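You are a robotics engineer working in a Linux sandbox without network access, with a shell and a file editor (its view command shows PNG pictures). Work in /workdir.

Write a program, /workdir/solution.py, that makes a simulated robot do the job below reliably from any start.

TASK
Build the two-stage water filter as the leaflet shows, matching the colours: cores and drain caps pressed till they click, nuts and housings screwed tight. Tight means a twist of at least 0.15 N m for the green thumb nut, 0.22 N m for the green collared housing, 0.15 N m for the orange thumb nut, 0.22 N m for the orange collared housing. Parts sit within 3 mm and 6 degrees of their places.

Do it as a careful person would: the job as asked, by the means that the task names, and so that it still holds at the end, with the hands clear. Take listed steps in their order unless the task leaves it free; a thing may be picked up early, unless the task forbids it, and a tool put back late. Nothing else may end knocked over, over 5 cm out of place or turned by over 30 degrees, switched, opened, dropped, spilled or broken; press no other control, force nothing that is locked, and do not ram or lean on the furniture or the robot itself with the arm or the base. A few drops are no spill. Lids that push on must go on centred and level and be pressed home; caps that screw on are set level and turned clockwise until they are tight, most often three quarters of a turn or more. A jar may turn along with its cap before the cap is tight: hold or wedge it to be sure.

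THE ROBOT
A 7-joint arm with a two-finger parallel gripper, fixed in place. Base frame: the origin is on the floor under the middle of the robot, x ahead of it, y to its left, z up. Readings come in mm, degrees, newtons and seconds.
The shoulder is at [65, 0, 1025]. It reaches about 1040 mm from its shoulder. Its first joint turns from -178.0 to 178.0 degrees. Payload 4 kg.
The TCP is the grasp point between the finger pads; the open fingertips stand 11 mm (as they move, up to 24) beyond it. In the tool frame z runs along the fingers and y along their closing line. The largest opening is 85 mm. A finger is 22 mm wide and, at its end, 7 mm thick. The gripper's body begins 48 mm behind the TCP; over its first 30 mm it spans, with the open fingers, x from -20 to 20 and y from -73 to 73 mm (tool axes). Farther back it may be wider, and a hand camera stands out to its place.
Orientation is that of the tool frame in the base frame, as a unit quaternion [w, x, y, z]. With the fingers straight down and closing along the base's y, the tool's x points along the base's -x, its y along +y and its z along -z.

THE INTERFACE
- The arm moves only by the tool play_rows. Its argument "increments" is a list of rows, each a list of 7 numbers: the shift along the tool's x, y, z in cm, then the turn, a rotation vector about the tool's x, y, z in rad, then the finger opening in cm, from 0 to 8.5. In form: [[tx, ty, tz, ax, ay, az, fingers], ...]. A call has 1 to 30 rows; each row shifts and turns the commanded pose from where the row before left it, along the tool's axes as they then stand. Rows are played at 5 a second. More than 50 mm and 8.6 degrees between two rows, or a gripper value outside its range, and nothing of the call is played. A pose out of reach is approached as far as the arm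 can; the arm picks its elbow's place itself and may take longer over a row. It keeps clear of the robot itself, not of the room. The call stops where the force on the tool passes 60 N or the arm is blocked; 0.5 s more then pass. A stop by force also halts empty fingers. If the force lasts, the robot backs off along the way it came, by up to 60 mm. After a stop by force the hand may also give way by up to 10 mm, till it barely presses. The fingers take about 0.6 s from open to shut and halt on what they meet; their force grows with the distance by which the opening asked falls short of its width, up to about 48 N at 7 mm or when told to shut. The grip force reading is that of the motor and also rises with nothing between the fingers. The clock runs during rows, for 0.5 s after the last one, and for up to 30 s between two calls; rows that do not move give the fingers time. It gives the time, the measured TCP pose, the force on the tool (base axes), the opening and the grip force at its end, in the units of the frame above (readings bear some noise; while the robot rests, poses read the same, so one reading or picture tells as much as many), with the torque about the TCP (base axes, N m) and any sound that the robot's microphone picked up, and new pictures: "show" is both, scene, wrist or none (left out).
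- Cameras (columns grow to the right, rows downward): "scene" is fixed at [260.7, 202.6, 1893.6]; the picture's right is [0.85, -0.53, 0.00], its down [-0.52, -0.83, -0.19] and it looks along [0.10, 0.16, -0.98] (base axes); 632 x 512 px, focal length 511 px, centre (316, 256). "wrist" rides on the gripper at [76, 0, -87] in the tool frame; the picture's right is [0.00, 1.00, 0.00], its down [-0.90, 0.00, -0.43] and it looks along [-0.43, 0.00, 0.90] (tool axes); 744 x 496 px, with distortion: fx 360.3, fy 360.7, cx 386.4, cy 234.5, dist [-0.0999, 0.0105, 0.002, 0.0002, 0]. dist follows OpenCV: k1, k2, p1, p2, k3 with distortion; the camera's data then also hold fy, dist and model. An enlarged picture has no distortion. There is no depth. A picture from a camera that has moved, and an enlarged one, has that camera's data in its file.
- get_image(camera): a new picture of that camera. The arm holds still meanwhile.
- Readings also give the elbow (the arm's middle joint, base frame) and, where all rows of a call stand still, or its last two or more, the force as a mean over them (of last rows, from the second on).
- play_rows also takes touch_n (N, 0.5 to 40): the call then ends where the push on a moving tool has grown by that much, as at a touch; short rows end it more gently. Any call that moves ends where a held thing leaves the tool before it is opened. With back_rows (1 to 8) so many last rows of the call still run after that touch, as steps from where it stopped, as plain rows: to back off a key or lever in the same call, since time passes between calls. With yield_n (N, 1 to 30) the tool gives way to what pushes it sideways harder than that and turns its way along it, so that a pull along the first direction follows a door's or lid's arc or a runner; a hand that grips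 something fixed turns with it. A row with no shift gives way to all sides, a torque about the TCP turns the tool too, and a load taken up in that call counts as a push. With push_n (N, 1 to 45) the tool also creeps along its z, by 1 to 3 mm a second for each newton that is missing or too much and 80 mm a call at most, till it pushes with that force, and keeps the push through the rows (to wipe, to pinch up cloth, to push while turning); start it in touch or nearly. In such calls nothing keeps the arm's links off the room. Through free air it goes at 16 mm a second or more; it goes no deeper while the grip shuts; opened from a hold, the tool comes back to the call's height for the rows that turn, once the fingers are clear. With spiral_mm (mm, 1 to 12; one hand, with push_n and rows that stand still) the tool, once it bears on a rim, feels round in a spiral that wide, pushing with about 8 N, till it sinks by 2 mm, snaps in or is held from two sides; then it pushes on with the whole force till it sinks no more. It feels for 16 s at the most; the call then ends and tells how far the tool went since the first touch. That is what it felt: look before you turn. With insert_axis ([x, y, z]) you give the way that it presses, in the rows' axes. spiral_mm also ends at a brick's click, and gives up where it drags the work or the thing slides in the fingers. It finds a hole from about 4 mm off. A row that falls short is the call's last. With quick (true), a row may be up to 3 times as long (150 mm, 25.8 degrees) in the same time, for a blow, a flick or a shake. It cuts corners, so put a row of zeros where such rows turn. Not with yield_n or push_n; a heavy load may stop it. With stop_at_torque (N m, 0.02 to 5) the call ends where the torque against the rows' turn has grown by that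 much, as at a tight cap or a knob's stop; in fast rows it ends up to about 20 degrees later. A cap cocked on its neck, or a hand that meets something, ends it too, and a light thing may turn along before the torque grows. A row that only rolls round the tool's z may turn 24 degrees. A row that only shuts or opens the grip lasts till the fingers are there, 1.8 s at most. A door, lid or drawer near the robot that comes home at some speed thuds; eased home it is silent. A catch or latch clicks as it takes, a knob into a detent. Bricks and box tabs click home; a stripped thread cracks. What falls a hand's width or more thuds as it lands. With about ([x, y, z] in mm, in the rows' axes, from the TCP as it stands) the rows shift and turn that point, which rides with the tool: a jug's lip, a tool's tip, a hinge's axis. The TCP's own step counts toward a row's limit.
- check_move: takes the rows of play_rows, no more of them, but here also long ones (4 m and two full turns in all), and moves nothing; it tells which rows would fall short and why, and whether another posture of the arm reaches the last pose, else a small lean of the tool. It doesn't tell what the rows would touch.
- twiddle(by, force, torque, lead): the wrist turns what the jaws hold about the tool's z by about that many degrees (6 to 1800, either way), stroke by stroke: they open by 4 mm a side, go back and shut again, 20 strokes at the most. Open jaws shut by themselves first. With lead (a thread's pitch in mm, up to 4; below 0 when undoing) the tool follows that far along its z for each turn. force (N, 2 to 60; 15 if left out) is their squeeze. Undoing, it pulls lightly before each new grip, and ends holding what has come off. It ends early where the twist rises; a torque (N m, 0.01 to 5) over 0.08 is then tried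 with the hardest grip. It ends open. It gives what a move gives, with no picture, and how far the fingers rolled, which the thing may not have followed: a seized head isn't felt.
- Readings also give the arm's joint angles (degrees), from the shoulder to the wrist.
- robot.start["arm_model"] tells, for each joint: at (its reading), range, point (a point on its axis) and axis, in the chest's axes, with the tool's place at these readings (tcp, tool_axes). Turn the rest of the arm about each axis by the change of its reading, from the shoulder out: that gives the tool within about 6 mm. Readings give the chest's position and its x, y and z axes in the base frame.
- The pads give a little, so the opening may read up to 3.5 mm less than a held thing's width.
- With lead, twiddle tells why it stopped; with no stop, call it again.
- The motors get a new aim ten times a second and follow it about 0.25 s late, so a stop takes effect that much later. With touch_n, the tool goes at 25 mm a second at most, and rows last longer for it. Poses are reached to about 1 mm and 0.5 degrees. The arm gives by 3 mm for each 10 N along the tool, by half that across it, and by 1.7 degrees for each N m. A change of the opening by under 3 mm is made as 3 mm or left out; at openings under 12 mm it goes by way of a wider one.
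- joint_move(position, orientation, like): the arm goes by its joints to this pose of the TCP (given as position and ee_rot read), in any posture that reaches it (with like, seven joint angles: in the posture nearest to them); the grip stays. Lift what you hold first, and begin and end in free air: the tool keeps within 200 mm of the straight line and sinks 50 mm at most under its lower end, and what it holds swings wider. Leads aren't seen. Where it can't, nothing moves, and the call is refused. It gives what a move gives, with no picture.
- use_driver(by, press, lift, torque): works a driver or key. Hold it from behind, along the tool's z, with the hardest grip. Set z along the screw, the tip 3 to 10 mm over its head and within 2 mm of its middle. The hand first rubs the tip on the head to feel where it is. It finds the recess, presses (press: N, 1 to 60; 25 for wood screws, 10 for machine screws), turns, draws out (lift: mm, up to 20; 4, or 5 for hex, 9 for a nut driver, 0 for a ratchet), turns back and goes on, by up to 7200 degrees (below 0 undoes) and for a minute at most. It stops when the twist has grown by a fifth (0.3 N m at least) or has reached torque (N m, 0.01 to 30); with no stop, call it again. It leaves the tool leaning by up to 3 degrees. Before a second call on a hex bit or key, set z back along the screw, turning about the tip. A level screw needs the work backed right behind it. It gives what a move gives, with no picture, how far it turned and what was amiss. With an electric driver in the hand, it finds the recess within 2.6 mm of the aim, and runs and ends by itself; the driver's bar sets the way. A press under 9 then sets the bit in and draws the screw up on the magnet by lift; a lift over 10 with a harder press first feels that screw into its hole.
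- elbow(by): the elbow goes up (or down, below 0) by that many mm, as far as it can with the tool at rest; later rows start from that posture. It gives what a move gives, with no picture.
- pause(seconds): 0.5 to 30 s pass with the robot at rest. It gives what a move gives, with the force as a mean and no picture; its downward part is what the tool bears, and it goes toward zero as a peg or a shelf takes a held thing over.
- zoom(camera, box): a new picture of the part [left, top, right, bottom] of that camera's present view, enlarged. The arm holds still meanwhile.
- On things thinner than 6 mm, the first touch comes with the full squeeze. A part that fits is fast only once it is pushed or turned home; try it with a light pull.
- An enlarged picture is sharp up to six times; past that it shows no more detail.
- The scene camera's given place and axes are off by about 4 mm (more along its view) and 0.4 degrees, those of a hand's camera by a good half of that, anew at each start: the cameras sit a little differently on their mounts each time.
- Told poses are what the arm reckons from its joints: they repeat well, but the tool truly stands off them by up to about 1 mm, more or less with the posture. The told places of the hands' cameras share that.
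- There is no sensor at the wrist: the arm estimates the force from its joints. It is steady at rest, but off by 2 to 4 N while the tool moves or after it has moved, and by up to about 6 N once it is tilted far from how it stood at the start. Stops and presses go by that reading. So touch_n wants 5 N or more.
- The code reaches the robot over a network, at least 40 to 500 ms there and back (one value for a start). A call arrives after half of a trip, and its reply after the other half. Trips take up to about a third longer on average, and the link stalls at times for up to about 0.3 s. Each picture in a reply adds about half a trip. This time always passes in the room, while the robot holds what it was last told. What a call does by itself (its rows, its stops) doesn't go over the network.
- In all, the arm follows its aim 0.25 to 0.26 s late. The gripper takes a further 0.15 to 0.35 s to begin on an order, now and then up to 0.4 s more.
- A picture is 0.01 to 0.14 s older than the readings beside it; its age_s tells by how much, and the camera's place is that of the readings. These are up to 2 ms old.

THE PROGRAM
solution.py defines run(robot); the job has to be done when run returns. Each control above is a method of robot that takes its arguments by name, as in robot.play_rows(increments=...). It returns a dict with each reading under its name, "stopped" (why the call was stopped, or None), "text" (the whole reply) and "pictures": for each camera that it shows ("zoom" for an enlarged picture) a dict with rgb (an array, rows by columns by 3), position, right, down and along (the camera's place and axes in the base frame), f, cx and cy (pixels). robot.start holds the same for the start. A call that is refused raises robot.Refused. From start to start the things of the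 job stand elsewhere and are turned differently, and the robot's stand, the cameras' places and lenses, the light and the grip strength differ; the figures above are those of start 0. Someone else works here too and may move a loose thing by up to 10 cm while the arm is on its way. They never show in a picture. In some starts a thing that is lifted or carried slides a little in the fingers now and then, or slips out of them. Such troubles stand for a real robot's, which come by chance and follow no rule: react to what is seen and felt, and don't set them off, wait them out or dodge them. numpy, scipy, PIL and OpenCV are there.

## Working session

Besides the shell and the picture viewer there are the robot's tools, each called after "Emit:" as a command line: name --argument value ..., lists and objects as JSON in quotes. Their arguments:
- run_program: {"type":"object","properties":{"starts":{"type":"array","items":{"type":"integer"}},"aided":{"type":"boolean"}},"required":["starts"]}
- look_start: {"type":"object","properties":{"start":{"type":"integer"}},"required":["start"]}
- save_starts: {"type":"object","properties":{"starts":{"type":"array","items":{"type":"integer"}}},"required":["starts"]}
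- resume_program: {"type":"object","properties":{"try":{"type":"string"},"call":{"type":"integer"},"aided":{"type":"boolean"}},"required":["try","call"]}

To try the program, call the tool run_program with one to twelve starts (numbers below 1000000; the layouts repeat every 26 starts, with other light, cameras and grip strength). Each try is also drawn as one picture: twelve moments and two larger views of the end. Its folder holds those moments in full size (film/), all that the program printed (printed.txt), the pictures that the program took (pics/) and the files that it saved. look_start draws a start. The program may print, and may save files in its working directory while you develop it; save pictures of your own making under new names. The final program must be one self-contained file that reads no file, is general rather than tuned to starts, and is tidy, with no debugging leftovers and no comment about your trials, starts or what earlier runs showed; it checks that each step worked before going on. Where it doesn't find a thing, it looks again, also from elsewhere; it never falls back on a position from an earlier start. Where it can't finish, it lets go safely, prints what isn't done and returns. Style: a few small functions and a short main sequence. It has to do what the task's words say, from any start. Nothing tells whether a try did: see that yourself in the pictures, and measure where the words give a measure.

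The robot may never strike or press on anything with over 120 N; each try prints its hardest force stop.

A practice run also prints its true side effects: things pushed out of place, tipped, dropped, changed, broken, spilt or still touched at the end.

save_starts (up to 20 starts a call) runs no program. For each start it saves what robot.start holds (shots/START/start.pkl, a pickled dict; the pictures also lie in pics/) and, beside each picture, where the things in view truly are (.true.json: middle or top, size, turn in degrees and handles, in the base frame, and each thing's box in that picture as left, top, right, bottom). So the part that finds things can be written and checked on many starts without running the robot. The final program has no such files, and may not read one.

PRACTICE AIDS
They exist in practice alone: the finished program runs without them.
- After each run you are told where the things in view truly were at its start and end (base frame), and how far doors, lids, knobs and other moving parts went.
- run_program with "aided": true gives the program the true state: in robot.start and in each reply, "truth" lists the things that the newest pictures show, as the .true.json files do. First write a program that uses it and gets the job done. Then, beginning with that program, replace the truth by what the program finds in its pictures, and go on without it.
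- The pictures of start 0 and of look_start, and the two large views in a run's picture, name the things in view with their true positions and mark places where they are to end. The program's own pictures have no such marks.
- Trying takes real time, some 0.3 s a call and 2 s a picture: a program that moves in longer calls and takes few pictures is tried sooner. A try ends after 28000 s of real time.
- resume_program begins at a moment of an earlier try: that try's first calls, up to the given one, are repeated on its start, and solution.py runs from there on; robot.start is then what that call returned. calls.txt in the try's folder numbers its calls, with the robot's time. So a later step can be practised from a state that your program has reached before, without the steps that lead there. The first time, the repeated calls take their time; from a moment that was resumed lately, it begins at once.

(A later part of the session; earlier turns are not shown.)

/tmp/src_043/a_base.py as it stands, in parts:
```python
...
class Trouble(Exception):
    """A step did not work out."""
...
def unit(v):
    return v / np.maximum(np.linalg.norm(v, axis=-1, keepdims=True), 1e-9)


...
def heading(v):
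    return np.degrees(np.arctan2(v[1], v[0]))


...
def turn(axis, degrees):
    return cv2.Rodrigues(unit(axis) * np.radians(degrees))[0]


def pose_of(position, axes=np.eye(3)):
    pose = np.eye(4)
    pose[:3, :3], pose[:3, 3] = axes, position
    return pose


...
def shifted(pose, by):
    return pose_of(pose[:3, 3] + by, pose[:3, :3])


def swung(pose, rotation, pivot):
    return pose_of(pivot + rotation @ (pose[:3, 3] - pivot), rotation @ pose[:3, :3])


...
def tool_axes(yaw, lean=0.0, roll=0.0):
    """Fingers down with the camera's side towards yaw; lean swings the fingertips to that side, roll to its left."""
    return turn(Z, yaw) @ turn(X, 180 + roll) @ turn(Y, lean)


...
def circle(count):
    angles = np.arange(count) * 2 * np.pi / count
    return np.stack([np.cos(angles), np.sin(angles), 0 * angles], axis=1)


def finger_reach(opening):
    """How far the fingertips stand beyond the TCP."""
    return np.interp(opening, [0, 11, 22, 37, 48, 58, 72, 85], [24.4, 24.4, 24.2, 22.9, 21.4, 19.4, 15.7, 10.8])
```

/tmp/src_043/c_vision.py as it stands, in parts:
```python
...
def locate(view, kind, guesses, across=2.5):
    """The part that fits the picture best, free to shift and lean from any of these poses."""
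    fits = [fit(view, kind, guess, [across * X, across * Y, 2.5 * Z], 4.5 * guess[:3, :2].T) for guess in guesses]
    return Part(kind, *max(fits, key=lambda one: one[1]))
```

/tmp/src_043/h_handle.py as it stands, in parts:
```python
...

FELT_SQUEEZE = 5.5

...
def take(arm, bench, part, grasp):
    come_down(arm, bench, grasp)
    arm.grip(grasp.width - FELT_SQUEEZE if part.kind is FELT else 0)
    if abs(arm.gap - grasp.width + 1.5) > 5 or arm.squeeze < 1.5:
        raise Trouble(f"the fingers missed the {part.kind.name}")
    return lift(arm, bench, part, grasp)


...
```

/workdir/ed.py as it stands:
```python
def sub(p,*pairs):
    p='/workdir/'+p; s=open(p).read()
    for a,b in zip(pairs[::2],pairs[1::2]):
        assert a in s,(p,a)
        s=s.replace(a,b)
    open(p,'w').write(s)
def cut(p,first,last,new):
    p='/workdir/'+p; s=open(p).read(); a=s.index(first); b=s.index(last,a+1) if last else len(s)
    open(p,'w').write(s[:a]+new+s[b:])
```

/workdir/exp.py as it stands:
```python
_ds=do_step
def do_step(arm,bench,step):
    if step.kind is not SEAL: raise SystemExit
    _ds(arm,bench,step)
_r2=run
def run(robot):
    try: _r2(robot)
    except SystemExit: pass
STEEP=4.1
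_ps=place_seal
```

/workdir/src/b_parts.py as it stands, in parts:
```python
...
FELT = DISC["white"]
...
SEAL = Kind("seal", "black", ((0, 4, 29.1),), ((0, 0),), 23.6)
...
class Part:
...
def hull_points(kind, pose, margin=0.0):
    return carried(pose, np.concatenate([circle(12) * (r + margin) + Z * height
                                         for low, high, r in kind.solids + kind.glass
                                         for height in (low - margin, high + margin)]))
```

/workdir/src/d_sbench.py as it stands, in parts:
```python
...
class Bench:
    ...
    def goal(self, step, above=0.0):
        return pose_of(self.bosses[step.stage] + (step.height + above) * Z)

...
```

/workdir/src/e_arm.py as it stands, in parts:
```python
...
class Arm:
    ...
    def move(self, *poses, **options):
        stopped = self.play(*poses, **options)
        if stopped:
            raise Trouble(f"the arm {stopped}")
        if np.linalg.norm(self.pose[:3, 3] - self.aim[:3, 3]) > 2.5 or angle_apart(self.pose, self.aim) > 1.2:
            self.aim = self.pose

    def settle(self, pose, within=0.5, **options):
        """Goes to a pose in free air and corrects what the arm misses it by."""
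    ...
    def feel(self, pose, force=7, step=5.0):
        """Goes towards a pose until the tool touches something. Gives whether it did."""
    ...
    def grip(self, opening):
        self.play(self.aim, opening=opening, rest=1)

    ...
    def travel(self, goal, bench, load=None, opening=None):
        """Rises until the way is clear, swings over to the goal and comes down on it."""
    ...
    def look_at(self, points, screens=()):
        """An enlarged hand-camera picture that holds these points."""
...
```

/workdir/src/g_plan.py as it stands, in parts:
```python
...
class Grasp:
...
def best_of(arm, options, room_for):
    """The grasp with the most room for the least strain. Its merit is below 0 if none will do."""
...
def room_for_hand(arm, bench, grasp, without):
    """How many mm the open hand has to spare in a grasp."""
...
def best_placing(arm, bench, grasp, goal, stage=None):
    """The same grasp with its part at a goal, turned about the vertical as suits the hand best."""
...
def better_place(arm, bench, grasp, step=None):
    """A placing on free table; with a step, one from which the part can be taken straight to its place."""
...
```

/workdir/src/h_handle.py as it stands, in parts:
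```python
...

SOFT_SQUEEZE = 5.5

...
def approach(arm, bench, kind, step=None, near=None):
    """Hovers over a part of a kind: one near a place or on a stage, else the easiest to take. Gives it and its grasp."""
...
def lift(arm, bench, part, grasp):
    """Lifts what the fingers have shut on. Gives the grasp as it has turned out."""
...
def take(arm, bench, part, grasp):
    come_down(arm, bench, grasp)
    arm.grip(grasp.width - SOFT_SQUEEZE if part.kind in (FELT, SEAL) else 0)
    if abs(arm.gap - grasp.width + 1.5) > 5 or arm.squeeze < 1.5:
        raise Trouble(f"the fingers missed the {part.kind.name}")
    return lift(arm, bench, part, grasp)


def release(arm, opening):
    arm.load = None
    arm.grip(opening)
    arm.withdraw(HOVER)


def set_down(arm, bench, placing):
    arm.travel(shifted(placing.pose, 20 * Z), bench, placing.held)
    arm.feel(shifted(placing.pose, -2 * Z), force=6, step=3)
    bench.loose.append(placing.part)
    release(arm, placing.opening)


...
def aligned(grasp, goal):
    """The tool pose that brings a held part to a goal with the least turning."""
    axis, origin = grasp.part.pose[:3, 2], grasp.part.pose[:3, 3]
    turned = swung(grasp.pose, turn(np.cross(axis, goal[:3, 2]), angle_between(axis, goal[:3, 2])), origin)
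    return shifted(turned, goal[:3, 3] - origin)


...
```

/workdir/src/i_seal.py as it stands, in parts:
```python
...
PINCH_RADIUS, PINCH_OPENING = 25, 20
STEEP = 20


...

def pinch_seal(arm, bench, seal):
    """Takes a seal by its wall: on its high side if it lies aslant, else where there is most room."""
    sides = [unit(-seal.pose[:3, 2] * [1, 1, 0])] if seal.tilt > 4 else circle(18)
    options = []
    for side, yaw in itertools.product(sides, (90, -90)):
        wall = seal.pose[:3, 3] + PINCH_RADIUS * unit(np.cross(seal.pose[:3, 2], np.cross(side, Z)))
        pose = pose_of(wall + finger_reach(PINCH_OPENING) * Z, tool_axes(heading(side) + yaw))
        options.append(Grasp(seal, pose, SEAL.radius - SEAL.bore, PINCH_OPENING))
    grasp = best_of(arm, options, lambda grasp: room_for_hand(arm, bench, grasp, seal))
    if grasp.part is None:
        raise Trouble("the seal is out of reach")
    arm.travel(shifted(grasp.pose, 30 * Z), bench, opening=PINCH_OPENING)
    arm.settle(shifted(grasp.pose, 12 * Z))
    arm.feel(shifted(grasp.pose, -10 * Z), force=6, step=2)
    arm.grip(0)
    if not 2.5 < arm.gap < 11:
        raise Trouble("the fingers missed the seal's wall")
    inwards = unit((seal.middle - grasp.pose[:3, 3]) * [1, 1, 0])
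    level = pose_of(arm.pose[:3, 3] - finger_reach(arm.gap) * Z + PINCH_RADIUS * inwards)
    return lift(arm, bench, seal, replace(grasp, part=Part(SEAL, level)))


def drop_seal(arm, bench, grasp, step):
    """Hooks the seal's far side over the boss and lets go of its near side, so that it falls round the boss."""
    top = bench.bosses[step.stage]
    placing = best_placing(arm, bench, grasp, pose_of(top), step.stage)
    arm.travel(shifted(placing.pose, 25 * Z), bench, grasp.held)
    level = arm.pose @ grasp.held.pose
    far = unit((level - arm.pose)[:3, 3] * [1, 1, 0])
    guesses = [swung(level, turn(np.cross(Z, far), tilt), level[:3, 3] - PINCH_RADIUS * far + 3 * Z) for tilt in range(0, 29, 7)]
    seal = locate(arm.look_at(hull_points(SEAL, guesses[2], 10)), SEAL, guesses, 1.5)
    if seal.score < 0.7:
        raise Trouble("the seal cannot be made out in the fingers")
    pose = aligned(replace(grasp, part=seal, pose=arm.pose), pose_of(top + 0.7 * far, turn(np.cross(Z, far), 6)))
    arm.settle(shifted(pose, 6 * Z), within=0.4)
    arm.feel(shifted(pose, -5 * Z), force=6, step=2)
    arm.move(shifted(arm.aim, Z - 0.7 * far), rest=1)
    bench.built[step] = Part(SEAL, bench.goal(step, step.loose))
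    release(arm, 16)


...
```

Emit:
run_program --starts '[59,78,60,82,83,84]'

```text
start 59: the program ran to its end; ended at 1024 s after 295 calls; force stops 0; side effects: none; picture: runs/045_start59/film.png
truly, at the start (base frame, mm): housing seal middle [471.0, 253.0, 760.0], turned -41.0 degrees; white felt pad middle [16.0, 734.0, 745.0], turned 47.0 degrees; black carbon disc middle [48.0, 613.0, 745.0], turned -4.0 degrees; white felt pad middle [119.0, 583.0, 745.0], turned -11.0 degrees; black carbon disc middle [204.0, 801.0, 745.0], turned -98.0 degrees; white felt pad middle [277.0, 509.0, 745.0], turned 101.0 degrees; housing seal middle [540.0, 193.0, 760.0], turned -41.0 degrees; yellow strainer disc middle [240.0, 587.0, 744.0], turned 147.0 degrees; blue softener ring middle [361.0, 235.0, 746.0], turned -117.0 degrees; blue softener ring middle [187.0, 336.0, 746.0], turned -120.0 degrees; blue softener ring middle [344.0, 742.0, 746.0], turned 5.0 degrees; yellow strainer disc middle [173.0, 646.0, 744.0], turned 159.0 degrees; green core tube middle [742.0, 252.0, 753.0], turned 42.0 degrees; green thumb nut middle [256.0, 295.0, 745.0], turned 179.0 degrees; green collared housing middle [638.0, 141.0, 768.0], turned 141.0 degrees; red drain cap middle [151.0, 524.0, 747.0], turned -15.0 degrees
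truly, at the end (base frame, mm): housing seal middle [481.0, 238.0, 758.0], turned -15.0 degrees; white felt pad middle [16.0, 734.0, 745.0], turned 47.0 degrees; black carbon disc middle [48.0, 613.0, 745.0], turned -4.0 degrees; white felt pad middle [119.0, 583.0, 745.0], turned -11.0 degrees; black carbon disc middle [204.0, 801.0, 745.0], turned -98.0 degrees; white felt pad middle [277.0, 509.0, 745.0], turned 101.0 degrees; housing seal middle [559.0, 183.0, 757.0], turned -37.0 degrees; yellow strainer disc middle [240.0, 587.0, 744.0], turned 147.0 degrees; blue softener ring middle [361.0, 235.0, 746.0], turned -117.0 degrees; blue softener ring middle [187.0, 336.0, 746.0], turned -120.0 degrees; blue softener ring middle [344.0, 742.0, 746.0], turned 5.0 degrees; yellow strainer disc middle [173.0, 646.0, 744.0], turned 159.0 degrees; green core tube middle [742.0, 252.0, 753.0], turned 42.0 degrees; green thumb nut middle [256.0, 295.0, 745.0], turned 179.0 degrees; green collared housing middle [638.0, 141.0, 768.0], turned 141.0 degrees; red drain cap middle [151.0, 524.0, 747.0], turned -15.0 degrees
Trouble with the black seal of the green stage: the fingers missed the black seal.
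Trouble with the black seal of the green stage: the black seal slipped from the fingers.
Trouble with the black seal of the green stage: the black seal slipped from the fingers.
Trouble with the black seal of the green stage: the black seal slipped from the fingers.
Trouble with the black seal of the green stage: the black seal slipped from the fingers.
Trouble with the black seal of the green stage: the black seal slipped from the fingers.
Trouble with the black seal of the green stage: the black seal slipped from the fingers.
Trouble with the black seal of the green stage: the black seal slipped from the fingers.
Stopped: the black seal of the green stage could not be fitted. Not done:
  the black seal of the green stage
  the black seal of the orange stage
  the green core of the green stage
  the orange core of the orange stage
  the white disc of the green stage
  the yellow disc of the orange stage
  the black disc of the green stage
  the blue disc of the orange stage
  the white disc of the green stage
  the blue disc of the orange stage
  the black disc of the green stage
  the blue disc of the orange stage
  the white disc of the green stage
  the yellow disc of the orange stage
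  the green nut of the green stage
  the orange nut of the orange stage
  the green housing of the green stage
  the orange housing of the orange stage
  the red cap of the green stage
  the red cap of the orange stage

start 78: the program ran to its end; ended at 1155 s after 345 calls; force stops 0; side effects: none; picture: runs/045_start78/film.png
truly, at the start (base frame, mm): housing seal middle [605.0, 243.0, 760.0], turned -39.0 degrees; white felt pad middle [243.0, 544.0, 745.0], turned 120.0 degrees; black carbon disc middle [223.0, 736.0, 745.0], turned -144.0 degrees; white felt pad middle [219.0, 644.0, 745.0], turned 17.0 degrees; black carbon disc middle [186.0, 502.0, 745.0], turned 137.0 degrees; white felt pad middle [255.0, 398.0, 745.0], turned -39.0 degrees; housing seal middle [677.0, 185.0, 760.0], turned -39.0 degrees; yellow strainer disc middle [70.0, 609.0, 744.0], turned -139.0 degrees; blue softener ring middle [88.0, 697.0, 746.0], turned 117.0 degrees; blue softener ring middle [319.0, 726.0, 746.0], turned -118.0 degrees; blue softener ring middle [390.0, 567.0, 746.0], turned -130.0 degrees; yellow strainer disc middle [427.0, 620.0, 744.0], turned -119.0 degrees; green core tube middle [338.0, 336.0, 752.0], turned 160.0 degrees; green thumb nut middle [471.0, 536.0, 745.0], turned -48.0 degrees; green collared housing middle [787.0, 122.0, 768.0], turned -3.0 degrees; red drain cap middle [768.0, 353.0, 747.0], turned -109.0 degrees
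truly, at the end (base frame, mm): housing seal middle [621.0, 223.0, 758.0], turned -35.0 degrees; white felt pad middle [243.0, 544.0, 745.0], turned 120.0 degrees; black carbon disc middle [223.0, 736.0, 745.0], turned -144.0 degrees; white felt pad middle [219.0, 644.0, 745.0], turned 17.0 degrees; black carbon disc middle [186.0, 502.0, 745.0], turned 137.0 degrees; white felt pad middle [255.0, 398.0, 745.0], turned -39.0 degrees; housing seal middle [694.0, 162.0, 756.0], turned -45.0 degrees; yellow strainer disc middle [70.0, 609.0, 744.0], turned -139.0 degrees; blue softener ring middle [88.0, 697.0, 746.0], turned 117.0 degrees; blue softener ring middle [319.0, 726.0, 746.0], turned -118.0 degrees; blue softener ring middle [390.0, 567.0, 746.0], turned -130.0 degrees; yellow strainer disc middle [427.0, 620.0, 744.0], turned -119.0 degrees; green core tube middle [338.0, 336.0, 752.0], turned 160.0 degrees; green thumb nut middle [471.0, 536.0, 745.0], turned -48.0 degrees; green collared housing middle [787.0, 122.0, 768.0], turned -3.0 degrees; red drain cap middle [768.0, 353.0, 747.0], turned -109.0 degrees
Trouble with the black seal of the green stage: the black seal slipped from the fingers.
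Trouble with the black seal of the green stage: the fingers missed the black seal.
Trouble with the black seal of the green stage: the missing black seal is nowhere to be seen.
Trouble with the black seal of the green stage: the fingers missed the black seal.
Trouble with the black seal of the green stage: the fingers missed the black seal.
Trouble with the black seal of the green stage: the fingers missed the black seal.
Trouble with the black seal of the green stage: the black seal slipped from the fingers.
Trouble with the black seal of the green stage: the black seal slipped from the fingers.
Stopped: the black seal of the green stage could not be fitted. Not done:
  the black seal of the green stage
  the black seal of the orange stage
  the green core of the green stage
  the orange core of the orange stage
  the white disc of the green stage
  the yellow disc of the orange stage
  the black disc of the green stage
  the blue disc of the orange stage
  the white disc of the green stage
  the blue disc of the orange stage
  the black disc of the green stage
  the blue disc of the orange stage
  the white disc of the green stage
  the yellow disc of the orange stage
  the green nut of the green stage
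  the orange nut of the orange stage
  the green housing of the green stage
  the orange housing of the orange stage
  the red cap of the green stage
  the red cap of the orange stage

start 60: the program ran to its end; ended at 1082 s after 311 calls; force stops 0; side effects: none; picture: runs/045_start60/film.png
truly, at the start (base frame, mm): housing seal middle [506.0, 331.0, 760.0], turned -44.0 degrees; white felt pad middle [295.0, 769.0, 745.0], turned 134.0 degrees; black carbon disc middle [409.0, 351.0, 745.0], turned -178.0 degrees; white felt pad middle [126.0, 657.0, 745.0], turned 162.0 degrees; black carbon disc middle [208.0, 552.0, 745.0], turned 168.0 degrees; white felt pad middle [325.0, 657.0, 745.0], turned -30.0 degrees; housing seal middle [571.0, 266.0, 760.0], turned -44.0 degrees; yellow strainer disc middle [291.0, 585.0, 744.0], turned 96.0 degrees; blue softener ring middle [428.0, 616.0, 746.0], turned -78.0 degrees; blue softener ring middle [358.0, 709.0, 746.0], turned 37.0 degrees; blue softener ring middle [194.0, 719.0, 746.0], turned 1.0 degrees; yellow strainer disc middle [45.0, 629.0, 744.0], turned 97.0 degrees; green core tube middle [640.0, 453.0, 752.0], turned 108.0 degrees; green thumb nut middle [170.0, 596.0, 745.0], turned -50.0 degrees; green collared housing middle [607.0, 123.0, 768.0], turned 109.0 degrees; red drain cap middle [233.0, 497.0, 747.0], turned -109.0 degrees
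truly, at the end (base frame, mm): housing seal middle [513.0, 317.0, 757.0], turned -53.0 degrees; white felt pad middle [295.0, 769.0, 745.0], turned 134.0 degrees; black carbon disc middle [409.0, 351.0, 745.0], turned -178.0 degrees; white felt pad middle [126.0, 657.0, 745.0], turned 162.0 degrees; black carbon disc middle [208.0, 552.0, 745.0], turned 168.0 degrees; white felt pad middle [325.0, 657.0, 745.0], turned -30.0 degrees; housing seal middle [585.0, 256.0, 757.0], turned -49.0 degrees; yellow strainer disc middle [291.0, 585.0, 744.0], turned 96.0 degrees; blue softener ring middle [428.0, 616.0, 746.0], turned -78.0 degrees; blue softener ring middle [358.0, 709.0, 746.0], turned 37.0 degrees; blue softener ring middle [194.0, 719.0, 746.0], turned 1.0 degrees; yellow strainer disc middle [45.0, 629.0, 744.0], turned 97.0 degrees; green core tube middle [640.0, 453.0, 752.0], turned 108.0 degrees; green thumb nut middle [170.0, 596.0, 745.0], turned -50.0 degrees; green collared housing middle [607.0, 123.0, 768.0], turned 109.0 degrees; red drain cap middle [233.0, 497.0, 747.0], turned -109.0 degrees
Trouble with the black seal of the green stage: the black seal slipped from the fingers.
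Trouble with the black seal of the green stage: the black seal slipped from the fingers.
Trouble with the black seal of the green stage: the black seal slipped from the fingers.
Trouble with the black seal of the green stage: the black seal slipped from the fingers.
Trouble with the black seal of the green stage: the black seal slipped from the fingers.
Trouble with the black seal of the green stage: the black seal slipped from the fingers.
Trouble with the black seal of the green stage: the black seal slipped from the fingers.
Trouble with the black seal of the green stage: the black seal slipped from the fingers.
Stopped: the black seal of the green stage could not be fitted. Not done:
  the black seal of the green stage
  the black seal of the orange stage
  the green core of the green stage
  the orange core of the orange stage
  the white disc of the green stage
  the yellow disc of the orange stage
  the black disc of the green stage
  the blue disc of the orange stage
  the white disc of the green stage
  the blue disc of the orange stage
  the black disc of the green stage
  the blue disc of the orange stage
  the white disc of the green stage
  the yellow disc of the orange stage
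  the green nut of the green stage
  the orange nut of the orange stage
  the green housing of the green stage
  the orange housing of the orange stage
  the red cap of the green stage
  the red cap of the orange stage

start 82: the program ran to its end; ended at 932 s after 275 calls; force stops 0; side effects: none; picture: runs/045_start82/film.png
truly, at the start (base frame, mm): housing seal middle [405.0, 245.0, 760.0], turned -54.0 degrees; white felt pad middle [138.0, 676.0, 745.0], turned 114.0 degrees; black carbon disc middle [244.0, 550.0, 745.0], turned 38.0 degrees; white felt pad middle [88.0, 403.0, 745.0], turned 75.0 degrees; black carbon disc middle [73.0, 735.0, 745.0], turned -174.0 degrees; white felt pad middle [-71.0, 640.0, 745.0], turned -62.0 degrees; housing seal middle [459.0, 170.0, 760.0], turned -54.0 degrees; yellow strainer disc middle [341.0, 573.0, 744.0], turned -154.0 degrees; blue softener ring middle [274.0, 282.0, 746.0], turned -153.0 degrees; blue softener ring middle [56.0, 650.0, 746.0], turned 79.0 degrees; blue softener ring middle [170.0, 608.0, 746.0], turned -49.0 degrees; yellow strainer disc middle [33.0, 528.0, 744.0], turned -10.0 degrees; green core tube middle [556.0, 97.0, 752.0], turned -87.0 degrees; green thumb nut middle [132.0, 449.0, 745.0], turned 142.0 degrees; green collared housing middle [646.0, 367.0, 768.0], turned 17.0 degrees; red drain cap middle [463.0, 499.0, 747.0], turned -55.0 degrees
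truly, at the end (base frame, mm): housing seal middle [407.0, 225.0, 758.0], turned -43.0 degrees; white felt pad middle [138.0, 676.0, 745.0], turned 114.0 degrees; black carbon disc middle [244.0, 550.0, 745.0], turned 38.0 degrees; white felt pad middle [88.0, 403.0, 745.0], turned 75.0 degrees; black carbon disc middle [73.0, 735.0, 745.0], turned -174.0 degrees; white felt pad middle [-71.0, 640.0, 745.0], turned -62.0 degrees; housing seal middle [472.0, 153.0, 756.0], turned -49.0 degrees; yellow strainer disc middle [341.0, 573.0, 744.0], turned -154.0 degrees; blue softener ring middle [274.0, 282.0, 746.0], turned -153.0 degrees; blue softener ring middle [56.0, 650.0, 746.0], turned 79.0 degrees; blue softener ring middle [170.0, 608.0, 746.0], turned -49.0 degrees; yellow strainer disc middle [33.0, 528.0, 744.0], turned -10.0 degrees; green core tube middle [556.0, 97.0, 752.0], turned -87.0 degrees; green thumb nut middle [132.0, 449.0, 745.0], turned 142.0 degrees; green collared housing middle [646.0, 367.0, 768.0], turned 17.0 degrees; red drain cap middle [463.0, 499.0, 747.0], turned -55.0 degrees
Trouble with the black seal of the green stage: the black seal slipped from the fingers.
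Trouble with the black seal of the green stage: the fingers missed the black seal.
Trouble with the black seal of the green stage: the fingers missed the black seal.
Trouble with the black seal of the green stage: the fingers missed the black seal.
Trouble with the black seal of the green stage: the black seal slipped from the fingers.
Trouble with the black seal of the green stage: the black seal slipped from the fingers.
Trouble with the black seal of the green stage: the black seal slipped from the fingers.
Trouble with the black seal of the green stage: the black seal slipped from the fingers.
Stopped: the black seal of the green stage could not be fitted. Not done:
  the black seal of the green stage
  the black seal of the orange stage
  the green core of the green stage
  the orange core of the orange stage
  the white disc of the green stage
  the yellow disc of the orange stage
  the black disc of the green stage
  the blue disc of the orange stage
  the white disc of the green stage
  the blue disc of the orange stage
  the black disc of the green stage
  the blue disc of the orange stage
  the white disc of the green stage
  the yellow disc of the orange stage
  the green nut of the green stage
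  the orange nut of the orange stage
  the green housing of the green stage
  the orange housing of the orange stage
  the red cap of the green stage
  the red cap of the orange stage

start 83: the program ran to its end; ended at 1235 s after 384 calls; force stops 0; side effects: none; picture: runs/045_start83/film.png
truly, at the start (base frame, mm): housing seal middle [457.0, 93.0, 760.0], turned -92.0 degrees; white felt pad middle [364.0, 484.0, 745.0], turned -54.0 degrees; black carbon disc middle [622.0, 635.0, 745.0], turned -25.0 degrees; white felt pad middle [599.0, 559.0, 745.0], turned -35.0 degrees; black carbon disc middle [425.0, 580.0, 745.0], turned -83.0 degrees; white felt pad middle [602.0, 251.0, 745.0], turned 176.0 degrees; housing seal middle [454.0, 1.0, 760.0], turned -92.0 degrees; yellow strainer disc middle [498.0, 595.0, 744.0], turned 88.0 degrees; blue softener ring middle [637.0, 370.0, 746.0], turned -172.0 degrees; blue softener ring middle [332.0, 377.0, 746.0], turned 5.0 degrees; blue softener ring middle [443.0, 503.0, 746.0], turned -87.0 degrees; yellow strainer disc middle [526.0, 446.0, 744.0], turned -7.0 degrees; green core tube middle [673.0, 17.0, 752.0], turned 93.0 degrees; green thumb nut middle [337.0, 85.0, 745.0], turned 163.0 degrees; green collared housing middle [390.0, -120.0, 768.0], turned -118.0 degrees; red drain cap middle [603.0, 470.0, 747.0], turned 78.0 degrees
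truly, at the end (base frame, mm): housing seal middle [464.0, 44.0, 757.0], turned -43.0 degrees; white felt pad middle [364.0, 484.0, 745.0], turned -54.0 degrees; black carbon disc middle [622.0, 635.0, 745.0], turned -25.0 degrees; white felt pad middle [599.0, 559.0, 745.0], turned -35.0 degrees; black carbon disc middle [425.0, 580.0, 745.0], turned -83.0 degrees; white felt pad middle [602.0, 251.0, 745.0], turned 176.0 degrees; housing seal middle [465.0, -48.0, 756.0], turned -124.0 degrees; yellow strainer disc middle [498.0, 595.0, 744.0], turned 88.0 degrees; blue softener ring middle [637.0, 370.0, 746.0], turned -172.0 degrees; blue softener ring middle [332.0, 377.0, 746.0], turned 5.0 degrees; blue softener ring middle [443.0, 503.0, 746.0], turned -87.0 degrees; yellow strainer disc middle [526.0, 446.0, 744.0], turned -7.0 degrees; green core tube middle [673.0, 17.0, 752.0], turned 93.0 degrees; green thumb nut middle [337.0, 85.0, 745.0], turned 163.0 degrees; green collared housing middle [390.0, -120.0, 768.0], turned -118.0 degrees; red drain cap middle [603.0, 470.0, 747.0], turned 78.0 degrees
Trouble with the black seal of the green stage: the black seal slipped from the fingers.
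Trouble with the black seal of the green stage: the fingers missed the black seal.
Trouble with the black seal of the green stage: the black seal slipped from the fingers.
Trouble with the black seal of the green stage: the black seal slipped from the fingers.
Trouble with the black seal of the green stage: the fingers missed the black seal.
Trouble with the black seal of the green stage: the black seal slipped from the fingers.
Trouble with the black seal of the green stage: the fingers missed the black seal.
Trouble with the black seal of the green stage: the black seal slipped from the fingers.
Stopped: the black seal of the green stage could not be fitted. Not done:
  the black seal of the green stage
  the black seal of the orange stage
  the green core of the green stage
  the orange core of the orange stage
  the white disc of the green stage
  the yellow disc of the orange stage
  the black disc of the green stage
  the blue disc of the orange stage
  the white disc of the green stage
  the blue disc of the orange stage
  the black disc of the green stage
  the blue disc of the orange stage
  the white disc of the green stage
  the yellow disc of the orange stage
  the green nut of the green stage
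  the orange nut of the orange stage
  the green housing of the green stage
  the orange housing of the orange stage
  the red cap of the green stage
  the red cap of the orange stage

start 84: the program ran to its end; ended at 1178 s after 329 calls; force stops 0; side effects: none; picture: runs/045_start84/film.png
truly, at the start (base frame, mm): housing seal middle [535.0, 228.0, 760.0], turned -46.0 degrees; white felt pad middle [374.0, 555.0, 745.0], turned -147.0 degrees; black carbon disc middle [85.0, 716.0, 745.0], turned -40.0 degrees; white felt pad middle [379.0, 281.0, 745.0], turned -114.0 degrees; black carbon disc middle [181.0, 776.0, 745.0], turned 179.0 degrees; white felt pad middle [348.0, 665.0, 745.0], turned 102.0 degrees; housing seal middle [599.0, 162.0, 760.0], turned -46.0 degrees; yellow strainer disc middle [96.0, 561.0, 744.0], turned -8.0 degrees; blue softener ring middle [449.0, 592.0, 746.0], turned -59.0 degrees; blue softener ring middle [305.0, 365.0, 746.0], turned -43.0 degrees; blue softener ring middle [289.0, 603.0, 746.0], turned -20.0 degrees; yellow strainer disc middle [218.0, 395.0, 744.0], turned -29.0 degrees; green core tube middle [507.0, 502.0, 752.0], turned -46.0 degrees; green thumb nut middle [569.0, 371.0, 745.0], turned -117.0 degrees; green collared housing middle [747.0, 354.0, 768.0], turned 121.0 degrees; red drain cap middle [255.0, 347.0, 747.0], turned 161.0 degrees
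truly, at the end (base frame, mm): housing seal middle [559.0, 209.0, 757.0], turned -61.0 degrees; white felt pad middle [374.0, 555.0, 745.0], turned -147.0 degrees; black carbon disc middle [85.0, 716.0, 745.0], turned -40.0 degrees; white felt pad middle [379.0, 281.0, 745.0], turned -114.0 degrees; black carbon disc middle [181.0, 776.0, 745.0], turned 179.0 degrees; white felt pad middle [348.0, 665.0, 745.0], turned 102.0 degrees; housing seal middle [608.0, 167.0, 757.0], turned -89.0 degrees; yellow strainer disc middle [96.0, 561.0, 744.0], turned -8.0 degrees; blue softener ring middle [449.0, 592.0, 746.0], turned -59.0 degrees; blue softener ring middle [305.0, 365.0, 746.0], turned -43.0 degrees; blue softener ring middle [289.0, 603.0, 746.0], turned -20.0 degrees; yellow strainer disc middle [218.0, 395.0, 744.0], turned -29.0 degrees; green core tube middle [507.0, 502.0, 752.0], turned -46.0 degrees; green thumb nut middle [569.0, 371.0, 745.0], turned -117.0 degrees; green collared housing middle [747.0, 354.0, 768.0], turned 121.0 degrees; red drain cap middle [255.0, 347.0, 747.0], turned 161.0 degrees
Trouble with the black seal of the green stage: the black seal slipped from the fingers.
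Trouble with the black seal of the green stage: the arm stopped in row 4: the held thing left the tool; the commanded pose is now the measured one.
Trouble with the black seal of the green stage: the fingers missed the black seal.
Trouble with the black seal of the green stage: the black seal slipped from the fingers.
Trouble with the black seal of the green stage: the fingers missed the black seal.
Trouble with the black seal of the green stage: the fingers missed the black seal.
Trouble with the black seal of the green stage: the black seal slipped from the fingers.
Trouble with the black seal of the green stage: the fingers missed the black seal.
Stopped: the black seal of the green stage could not be fitted. Not done:
  the black seal of the green stage
  the black seal of the orange stage
  the green core of the green stage
  the orange core of the orange stage
  the white disc of the green stage
  the yellow disc of the orange stage
  the black disc of the green stage
  the blue disc of the orange stage
  the white disc of the green stage
  the blue disc of the orange stage
  the black disc of the green stage
  the blue disc of the orange stage
  the white disc of the green stage
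  the yellow disc of the orange stage
  the green nut of the green stage
  the orange nut of the orange stage
  the green housing of the green stage
  the orange housing of the orange stage
  the red cap of the green stage
  the red cap of the orange stage
```

```bash
cd /workdir && W=120 ./L 045_start60 "## step 0" | grep -v -E "^ [0-9]+ (join|p[0-9]{2})" | head -48; grep -h -A7 " > take$" runs/045_*/log.txt | grep -E "play 2 |touch_n': 20" | grep -o "gap [0-9.]* [0-9.]*" | awk '$2<60' | tr '\n' ';' | cut -c1-900
```

```text
## step 0 the black seal of the green stage
 > approach black seal
 fit 17 black seal [506.4 331.7 758.3] tilt 0.0 moved [0.2 0. 0.2] 0.0deg share 1.00
 < approach merit 5.9 ylr [50. 0. -0.] held [ 0. 0. 17.8] cpu 1.8
 > tip_seal
 32 p3 t 85.1 [507.0, 332.6, 821.4] gap 69.3 0.1 
 33 p2 t 86.4 [507.1, 332.6, 821.9] gap 69.3 0.1 
 34 p2 t 87.6 [506.5, 331.4, 821.0] gap 69.3 0.1 
 36 p2 t 92.0 [505.9, 331.9, 776.0] gap 57.6 22.0 
 37 p3 t 93.4 [510.6, 327.8, 779.1] gap 57.2 19.1 
 38 p2 t 95.1 [510.5, 328.0, 779.3] gap 69.3 0.1 
 39 p4 t 96.7 [510.5, 328.0, 849.7] gap 69.3 0.0 
 loc 18 black seal [509.3 330. 758.8] tilt 3.5 of 13 share 1.00
 > approach black seal
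 41 p7 t 101.4 [572.5, 266.7, 850.3] gap 85.1 0.0 
 fit 19 black seal [572.3 267.2 758.4] tilt 0.0 moved [ 0. -0.1 0.2] 0.0deg share 1.00
 < approach merit 5.9 ylr [40. 0. -0.] held [-0. 0. 17.8] cpu 2.2
 > tip_seal
 44 p3 t 105.7 [572.2, 266.5, 820.6] gap 69.3 0.2 
 46 p2 t 110.3 [571.5, 267.2, 775.3] gap 57.6 21.7 
 47 p3 t 111.8 [576.6, 261.9, 777.8] gap 57.2 18.7 
 48 p2 t 113.4 [576.6, 262.1, 778.2] gap 69.5 0.0 
 49 p4 t 115.0 [576.8, 262.4, 848.0] gap 69.5 0.1 
 loc 20 black seal [575.3 264.3 759.2] tilt 5.7 of 13 share 1.00
 > approach black seal
 fit 21 black seal [508.9 330.3 758.9] tilt 0.0 moved [0.6 0. 0.7] 0.0deg share 0.92
 < approach merit 5.9 ylr [20. 0. -0.] held [-0. -0. 17.8] cpu 2.1
 > tip_seal
 54 p3 t 125.1 [507.9, 330.7, 821.0] gap 69.3 0.1 
 55 p2 t 126.3 [508.8, 329.7, 821.2] gap 69.3 0.2 
 57 p2 t 130.8 [509.3, 329.8, 777.0] gap 58.1 22.1 
 58 p3 t 132.2 [511.9, 322.7, 779.4] gap 56.1 11.5 
 59 p2 t 133.8 [511.6, 322.9, 779.8] gap 69.5 0.0 
 60 p4 t 135.5 [511.4, 323.0, 850.2] gap 69.5 0.0 
 loc 22 black seal [509.8 322.4 757.3] tilt 26.2 of 13 share 1.00
 > approach black seal
 62 p8 t 140.9 [575.8, 263.6, 850.9] gap 85.1 0.0 
 fit 23 black seal [575.3 264.2 758.3] tilt 0.0 moved [ 0.4 -0. 0.1] 0.0deg share 0.92
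 < approach merit 6.0 ylr [20. 0. -0.] held [ 0. 0. 17.8] cpu 2.5
 > tip_seal
 65 p3 t 145.4 [575.6, 263.5, 820.7] gap 69.3 0.0 
 67 p2 t 150.1 [575.6, 264.2, 776.6] gap 58.1 22.1 
 68 p3 t 151.5 [577.4, 257.7, 778.1] gap 56.3 14.1 
 69 p2 t 152.9 [577.8, 257.5, 778.3] gap 69.3 0.0 
 70 p4 t 154.5 [577.7, 257.1, 847.9] gap 69.3 0.0 
 loc 24 black seal [580.4 256.8 756. ] tilt 26.5 of 13 share 1.00
 > approach black seal
 fit 25 black seal [509.9 319.6 757.2] tilt 26.2 moved [ 0.1 -2.8 -0. ] 0.0deg share 0.93
gap 53.2 0.8;gap 53.2 0.8;gap 56.8 17.5;gap 52.4 0.0;gap 52.4 0.0;gap 52.4 0.0;gap 56.3 18.1;gap 52.1 0.1;gap 52.1 0.0;gap 58.0 22.9;gap 52.1 0.0;gap 52.1 0.1;gap 58.0 18.6;gap 52.9 0.0;gap 52.9 0.0;gap 52.9 0.1;gap 56.8 16.0;gap 52.9 0.0;gap 52.9 0.1;gap 52.9 0.0;gap 58.0 22.9;gap 52.1 0.0;gap 52.1 0.1;gap 52.1 0.0;gap 56.8 18.0;gap 52.4 0.0;gap 52.4 0.1;gap 52.4 0.0;gap 57.6 21.1;gap 51.9 0.0;gap 51.9 0.0;gap 51.9 0.0;gap 57.6 17.2;gap 52.8 0.1;gap 52.8 0.0;gap 52.8 0.0;gap 56.8 16.8;gap 51.9 0.0;gap 51.9 0.1;gap 51.9 0.1;gap 56.8 16.5;gap 51.9 0.2;gap 51.9 0.0;gap 51.9 0.1;gap 58.1 21.1;gap 51.9 0.1;gap 51.9 0.1;gap 51.9 0.1;gap 58.1 21.1;gap 51.9 0.0;gap 51.9 0.1;gap 51.9 0.0;gap 56.3 17.3;gap 51.9 0.2;gap 51.9 0.0;gap 51.9 0.0;gap 58.1 21.1;gap 51.9 0.1;gap 51.9 0.1;gap 51.9 0.0;gap 56.0 9.9;gap 52.4 0.1;gap 52.4 0.0;gap 52.4 0.1;gap 53.2 0.5;gap 53.2 0.5;gap 53.6 1.1;gap 53.2 0.7;g
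```

```bash
cd /workdir && python3 - <<'E'
from ed import *
sub('src/h_handle.py','SOFT_SQUEEZE = 5.5','FELT_SQUEEZE = 5.5','grasp.width - SOFT_SQUEEZE if part.kind in (FELT, SEAL) else 0','grasp.width - FELT_SQUEEZE if part.kind is FELT else 0',
'''    arm.travel(shifted(placing.pose, 20 * Z), bench, placing.held)
''','''    arm.travel(shifted(placing.pose, 2 * placing.part.kind.radius * Z), bench, placing.held)
''')
sub('src/i_seal.py','STEEP = 20\n','STEEP = 15\n')
cut('src/i_seal.py','def pinch_seal',None,'''def pinch_seal(arm, bench, seal):
    """Takes a seal by its wall: on its high side if it lies aslant, else where there is most room.

    For a steep seal the hand rolls, so that the fingers close in the seal's plane as nearly as there is room.
    """
    normal = seal.pose[:3, 2] * np.sign(seal.pose[2, 2])
    sides = [unit(-normal * [1, 1, 0])] if seal.tilt > 4 else circle(18)
    rolls = [min(seal.tilt, most) for most in (45, 30, 15, 0)] if seal.tilt > STEEP else [0]
    options = []
    for side, yaw, roll in itertools.product(sides, (90, -90), rolls):
        wall = seal.middle - 2 * normal + PINCH_RADIUS * unit(np.cross(normal, np.cross(side, Z)))
        axes = turn(np.cross(Z, normal), roll) @ tool_axes(heading(side) + yaw)
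        options.append(Grasp(seal, pose_of(wall - finger_reach(PINCH_OPENING) * axes[:, 2], axes),
                             SEAL.radius - SEAL.bore, PINCH_OPENING, rolls[0] - roll))
    grasp = best_of(arm, options, lambda grasp: room_for_hand(arm, bench, grasp, seal))
    if grasp.part is None:
        raise Trouble("the seal is out of reach")
    _, across, along = grasp.pose[:3, :3].T
    arm.travel(shifted(grasp.pose, -30 * along), bench, opening=PINCH_OPENING)
    arm.settle(shifted(grasp.pose, -12 * along))
    arm.feel(shifted(grasp.pose, 4 * along), force=6, step=2)
    arm.grip(0)
    if not 2.5 < arm.gap < 11:
        raise Trouble("the fingers missed the seal's wall")
    inwards = np.sign((seal.middle - grasp.pose[:3, 3]) @ across) * Y
    held = arm.pose @ pose_of(finger_reach(arm.gap) * Z + PINCH_RADIUS * inwards, turn(X, 180))
    return lift(arm, bench, seal, replace(grasp, part=Part(SEAL, held)))


def drop_seal(arm, bench, grasp, step):
    """Hooks the seal's far side over the boss and lets go of its near side, so that it falls round the boss.

    Gives False, still holding the seal, if it hangs too steeply in the fingers for that.
    """
    top = bench.bosses[step.stage]
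    placing = best_placing(arm, bench, grasp, pose_of(top), step.stage)
    arm.travel(shifted(placing.pose, 60 * Z), bench, grasp.held)
    level = arm.pose @ grasp.held.pose
    far = unit((level - arm.pose)[:3, 3] * [1, 1, 0])
    guesses = [swung(level, turn(np.cross(Z, far), tilt), level[:3, 3] - PINCH_RADIUS * far + 3 * Z)
               for tilt in range(-7, 29, 7)]
    seal = locate(arm.look_at(hull_points(SEAL, guesses[3], 10)), SEAL, guesses, 1.5)
    if not arm.holds:
        raise Trouble("the seal slipped from the fingers")
    if seal.score < 0.7 or seal.tilt > 25:
        return False
    pose = aligned(replace(grasp, part=seal, pose=arm.pose), pose_of(top + 0.7 * far, turn(np.cross(Z, far), 6)))
    arm.settle(shifted(pose, 6 * Z), within=0.4)
    arm.feel(shifted(pose, -5 * Z), force=6, step=2)
    arm.move(shifted(arm.aim, Z - 0.7 * far), rest=1)
    bench.built[step] = Part(SEAL, bench.goal(step, step.loose))
    release(arm, 16)
    return True


def place_seal(arm, bench, step):
    """A seal that lies flat on its peg is first tipped; one that hangs badly is laid on the table and pinched anew."""
    near = None
    for tries in range(6):
        seal, grasp = approach(arm, bench, SEAL, near=near)
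        near = seal.middle
        if seal.tilt < 4 and abs(seal.pose[2, 3] - bench.table - bench.PEG_HEIGHT) < 4:
            seal.pose = tip_seal(arm, bench, grasp, 4.5 + tries).pose
            if seal.tilt < 4:
                continue
        grasp = pinch_seal(arm, bench, seal)
        if drop_seal(arm, bench, grasp, step):
            return
        set_down(arm, bench, better_place(arm, bench, grasp))
        near = bench.loose[-1].middle
    raise Trouble("the seal cannot be held as its place needs")
''')
open('exp.py','w').write('''_ds=do_step
def do_step(arm,bench,step):
    if step.kind is not SEAL: raise SystemExit
    _first[0]=step.stage=='green'
    _ds(arm,bench,step)
_first=[0]
_r2=run
def run(robot):
    try: _r2(robot)
    except SystemExit: pass
_tip=tip_seal
def tip_seal(arm,bench,grasp,aside): return _tip(arm,bench,grasp,aside+3)
_drop=drop_seal
def drop_seal(arm,bench,grasp,step):
    if _first[0]:
        _first[0]=0; return False
    return _drop(arm,bench,grasp,step)
ATTEMPTS=3
''')
E
python3 build.py exp.py
```

```text
(no output)
```

Emit:
run_program --starts '[59,78,60,82]'

```text
start 59: the program ran to its end; ended at 290 s after 137 calls; force stops 0; side effects: none; picture: runs/046_start59/film.png
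truly, at the start (base frame, mm): housing seal middle [471.0, 253.0, 760.0], turned -41.0 degrees; white felt pad middle [16.0, 734.0, 745.0], turned 47.0 degrees; black carbon disc middle [48.0, 613.0, 745.0], turned -4.0 degrees; white felt pad middle [119.0, 583.0, 745.0], turned -11.0 degrees; black carbon disc middle [204.0, 801.0, 745.0], turned -98.0 degrees; white felt pad middle [277.0, 509.0, 745.0], turned 101.0 degrees; housing seal middle [540.0, 193.0, 760.0], turned -41.0 degrees; yellow strainer disc middle [240.0, 587.0, 744.0], turned 147.0 degrees; blue softener ring middle [361.0, 235.0, 746.0], turned -117.0 degrees; blue softener ring middle [187.0, 336.0, 746.0], turned -120.0 degrees; blue softener ring middle [344.0, 742.0, 746.0], turned 5.0 degrees; yellow strainer disc middle [173.0, 646.0, 744.0], turned 159.0 degrees; green core tube middle [742.0, 252.0, 753.0], turned 42.0 degrees; green thumb nut middle [256.0, 295.0, 745.0], turned 179.0 degrees; green collared housing middle [638.0, 141.0, 768.0], turned 141.0 degrees; red drain cap middle [151.0, 524.0, 747.0], turned -15.0 degrees
truly, at the end (base frame, mm): housing seal middle [416.0, 341.0, 786.0], turned 42.0 degrees; white felt pad middle [16.0, 734.0, 745.0], turned 47.0 degrees; black carbon disc middle [48.0, 613.0, 745.0], turned -4.0 degrees; white felt pad middle [119.0, 583.0, 745.0], turned -11.0 degrees; black carbon disc middle [204.0, 801.0, 745.0], turned -98.0 degrees; white felt pad middle [277.0, 509.0, 745.0], turned 101.0 degrees; housing seal middle [340.0, 415.0, 786.0], turned 92.0 degrees; yellow strainer disc middle [240.0, 587.0, 744.0], turned 147.0 degrees; blue softener ring middle [361.0, 235.0, 746.0], turned -117.0 degrees; blue softener ring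 middle [187.0, 336.0, 746.0], turned -120.0 degrees; blue softener ring middle [344.0, 742.0, 746.0], turned 5.0 degrees; yellow strainer disc middle [173.0, 646.0, 744.0], turned 159.0 degrees; green core tube middle [742.0, 252.0, 753.0], turned 42.0 degrees; green thumb nut middle [256.0, 295.0, 745.0], turned 179.0 degrees; green collared housing middle [638.0, 141.0, 768.0], turned 141.0 degrees; red drain cap middle [151.0, 524.0, 747.0], turned -15.0 degrees

start 78: the program ran to its end; ended at 293 s after 163 calls; force stops 0; side effects: none; picture: runs/046_start78/film.png
truly, at the start (base frame, mm): housing seal middle [605.0, 243.0, 760.0], turned -39.0 degrees; white felt pad middle [243.0, 544.0, 745.0], turned 120.0 degrees; black carbon disc middle [223.0, 736.0, 745.0], turned -144.0 degrees; white felt pad middle [219.0, 644.0, 745.0], turned 17.0 degrees; black carbon disc middle [186.0, 502.0, 745.0], turned 137.0 degrees; white felt pad middle [255.0, 398.0, 745.0], turned -39.0 degrees; housing seal middle [677.0, 185.0, 760.0], turned -39.0 degrees; yellow strainer disc middle [70.0, 609.0, 744.0], turned -139.0 degrees; blue softener ring middle [88.0, 697.0, 746.0], turned 117.0 degrees; blue softener ring middle [319.0, 726.0, 746.0], turned -118.0 degrees; blue softener ring middle [390.0, 567.0, 746.0], turned -130.0 degrees; yellow strainer disc middle [427.0, 620.0, 744.0], turned -119.0 degrees; green core tube middle [338.0, 336.0, 752.0], turned 160.0 degrees; green thumb nut middle [471.0, 536.0, 745.0], turned -48.0 degrees; green collared housing middle [787.0, 122.0, 768.0], turned -3.0 degrees; red drain cap middle [768.0, 353.0, 747.0], turned -109.0 degrees
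truly, at the end (base frame, mm): housing seal middle [581.0, 535.0, 742.0], turned -52.0 degrees; white felt pad middle [243.0, 544.0, 745.0], turned 120.0 degrees; black carbon disc middle [223.0, 736.0, 745.0], turned -144.0 degrees; white felt pad middle [219.0, 644.0, 745.0], turned 17.0 degrees; black carbon disc middle [186.0, 502.0, 745.0], turned 137.0 degrees; white felt pad middle [255.0, 398.0, 745.0], turned -39.0 degrees; housing seal middle [447.0, 452.0, 786.0], turned -31.0 degrees; yellow strainer disc middle [70.0, 609.0, 744.0], turned -139.0 degrees; blue softener ring middle [88.0, 697.0, 746.0], turned 117.0 degrees; blue softener ring middle [319.0, 726.0, 746.0], turned -118.0 degrees; blue softener ring middle [390.0, 567.0, 746.0], turned -130.0 degrees; yellow strainer disc middle [427.0, 620.0, 744.0], turned -119.0 degrees; green core tube middle [338.0, 336.0, 752.0], turned 160.0 degrees; green thumb nut middle [471.0, 536.0, 745.0], turned -48.0 degrees; green collared housing middle [787.0, 122.0, 768.0], turned -3.0 degrees; red drain cap middle [768.0, 353.0, 747.0], turned -109.0 degrees
Trouble with the black seal of the green stage: the black seal is not in its seat.
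Trouble with the black seal of the orange stage: the seal is out of reach.
Trouble with the black seal of the orange stage: the seal is out of reach.
Trouble with the black seal of the orange stage: the seal is out of reach.
Stopped: the black seal of the orange stage could not be fitted. Not done:
  the black seal of the orange stage
  the green core of the green stage
  the orange core of the orange stage
  the white disc of the green stage
  the yellow disc of the orange stage
  the black disc of the green stage
  the blue disc of the orange stage
  the white disc of the green stage
  the blue disc of the orange stage
  the black disc of the green stage
  the blue disc of the orange stage
  the white disc of the green stage
  the yellow disc of the orange stage
  the green nut of the green stage
  the orange nut of the orange stage
  the green housing of the green stage
  the orange housing of the orange stage
  the red cap of the green stage
  the red cap of the orange stage

start 60: the program ran to its end; ended at 331 s after 147 calls; force stops 0; side effects: none; picture: runs/046_start60/film.png
truly, at the start (base frame, mm): housing seal middle [506.0, 331.0, 760.0], turned -44.0 degrees; white felt pad middle [295.0, 769.0, 745.0], turned 134.0 degrees; black carbon disc middle [409.0, 351.0, 745.0], turned -178.0 degrees; white felt pad middle [126.0, 657.0, 745.0], turned 162.0 degrees; black carbon disc middle [208.0, 552.0, 745.0], turned 168.0 degrees; white felt pad middle [325.0, 657.0, 745.0], turned -30.0 degrees; housing seal middle [571.0, 266.0, 760.0], turned -44.0 degrees; yellow strainer disc middle [291.0, 585.0, 744.0], turned 96.0 degrees; blue softener ring middle [428.0, 616.0, 746.0], turned -78.0 degrees; blue softener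 ring middle [358.0, 709.0, 746.0], turned 37.0 degrees; blue softener ring middle [194.0, 719.0, 746.0], turned 1.0 degrees; yellow strainer disc middle [45.0, 629.0, 744.0], turned 97.0 degrees; green core tube middle [640.0, 453.0, 752.0], turned 108.0 degrees; green thumb nut middle [170.0, 596.0, 745.0], turned -50.0 degrees; green collared housing middle [607.0, 123.0, 768.0], turned 109.0 degrees; red drain cap middle [233.0, 497.0, 747.0], turned -109.0 degrees
truly, at the end (base frame, mm): housing seal middle [376.0, 523.0, 786.0], turned 75.0 degrees; white felt pad middle [295.0, 769.0, 745.0], turned 134.0 degrees; black carbon disc middle [409.0, 351.0, 745.0], turned -178.0 degrees; white felt pad middle [126.0, 657.0, 745.0], turned 162.0 degrees; black carbon disc middle [208.0, 552.0, 745.0], turned 168.0 degrees; white felt pad middle [325.0, 657.0, 745.0], turned -30.0 degrees; housing seal middle [551.0, 600.0, 750.0], turned 44.0 degrees; yellow strainer disc middle [291.0, 585.0, 744.0], turned 96.0 degrees; blue softener ring middle [428.0, 616.0, 746.0], turned -78.0 degrees; blue softener ring middle [358.0, 709.0, 746.0], turned 37.0 degrees; blue softener ring middle [194.0, 719.0, 746.0], turned 1.0 degrees; yellow strainer disc middle [45.0, 629.0, 744.0], turned 97.0 degrees; green core tube middle [640.0, 453.0, 752.0], turned 108.0 degrees; green thumb nut middle [170.0, 596.0, 745.0], turned -50.0 degrees; green collared housing middle [607.0, 123.0, 768.0], turned 109.0 degrees; red drain cap middle [233.0, 497.0, 747.0], turned -109.0 degrees
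Trouble with the black seal of the orange stage: the black seal is not in its seat.
Trouble with the black seal of the orange stage: the seal is out of reach.
Trouble with the black seal of the orange stage: the seal is out of reach.
Stopped: the black seal of the orange stage could not be fitted. Not done:
  the black seal of the orange stage
  the green core of the green stage
  the orange core of the orange stage
  the white disc of the green stage
  the yellow disc of the orange stage
  the black disc of the green stage
  the blue disc of the orange stage
  the white disc of the green stage
  the blue disc of the orange stage
  the black disc of the green stage
  the blue disc of the orange stage
  the white disc of the green stage
  the yellow disc of the orange stage
  the green nut of the green stage
  the orange nut of the orange stage
  the green housing of the green stage
  the orange housing of the orange stage
  the red cap of the green stage
  the red cap of the orange stage

start 82: the program ran to its end; ended at 229 s after 116 calls; force stops 0; side effects: none; picture: runs/046_start82/film.png
truly, at the start (base frame, mm): housing seal middle [405.0, 245.0, 760.0], turned -54.0 degrees; white felt pad middle [138.0, 676.0, 745.0], turned 114.0 degrees; black carbon disc middle [244.0, 550.0, 745.0], turned 38.0 degrees; white felt pad middle [88.0, 403.0, 745.0], turned 75.0 degrees; black carbon disc middle [73.0, 735.0, 745.0], turned -174.0 degrees; white felt pad middle [-71.0, 640.0, 745.0], turned -62.0 degrees; housing seal middle [459.0, 170.0, 760.0], turned -54.0 degrees; yellow strainer disc middle [341.0, 573.0, 744.0], turned -154.0 degrees; blue softener ring middle [274.0, 282.0, 746.0], turned -153.0 degrees; blue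 softener ring middle [56.0, 650.0, 746.0], turned 79.0 degrees; blue softener ring middle [170.0, 608.0, 746.0], turned -49.0 degrees; yellow strainer disc middle [33.0, 528.0, 744.0], turned -10.0 degrees; green core tube middle [556.0, 97.0, 752.0], turned -87.0 degrees; green thumb nut middle [132.0, 449.0, 745.0], turned 142.0 degrees; green collared housing middle [646.0, 367.0, 768.0], turned 17.0 degrees; red drain cap middle [463.0, 499.0, 747.0], turned -55.0 degrees
truly, at the end (base frame, mm): housing seal middle [305.0, 451.0, 786.0], turned 57.0 degrees; white felt pad middle [138.0, 676.0, 745.0], turned 114.0 degrees; black carbon disc middle [244.0, 550.0, 745.0], turned 38.0 degrees; white felt pad middle [88.0, 403.0, 745.0], turned 75.0 degrees; black carbon disc middle [73.0, 735.0, 745.0], turned -174.0 degrees; white felt pad middle [-71.0, 640.0, 745.0], turned -62.0 degrees; housing seal middle [380.0, 376.0, 786.0], turned -63.0 degrees; yellow strainer disc middle [341.0, 573.0, 744.0], turned -154.0 degrees; blue softener ring middle [274.0, 282.0, 746.0], turned -153.0 degrees; blue softener ring middle [56.0, 650.0, 746.0], turned 79.0 degrees; blue softener ring middle [170.0, 608.0, 746.0], turned -49.0 degrees; yellow strainer disc middle [33.0, 528.0, 744.0], turned -10.0 degrees; green core tube middle [556.0, 97.0, 752.0], turned -87.0 degrees; green thumb nut middle [132.0, 449.0, 745.0], turned 142.0 degrees; green collared housing middle [646.0, 367.0, 768.0], turned 17.0 degrees; red drain cap middle [463.0, 499.0, 747.0], turned -55.0 degrees
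```

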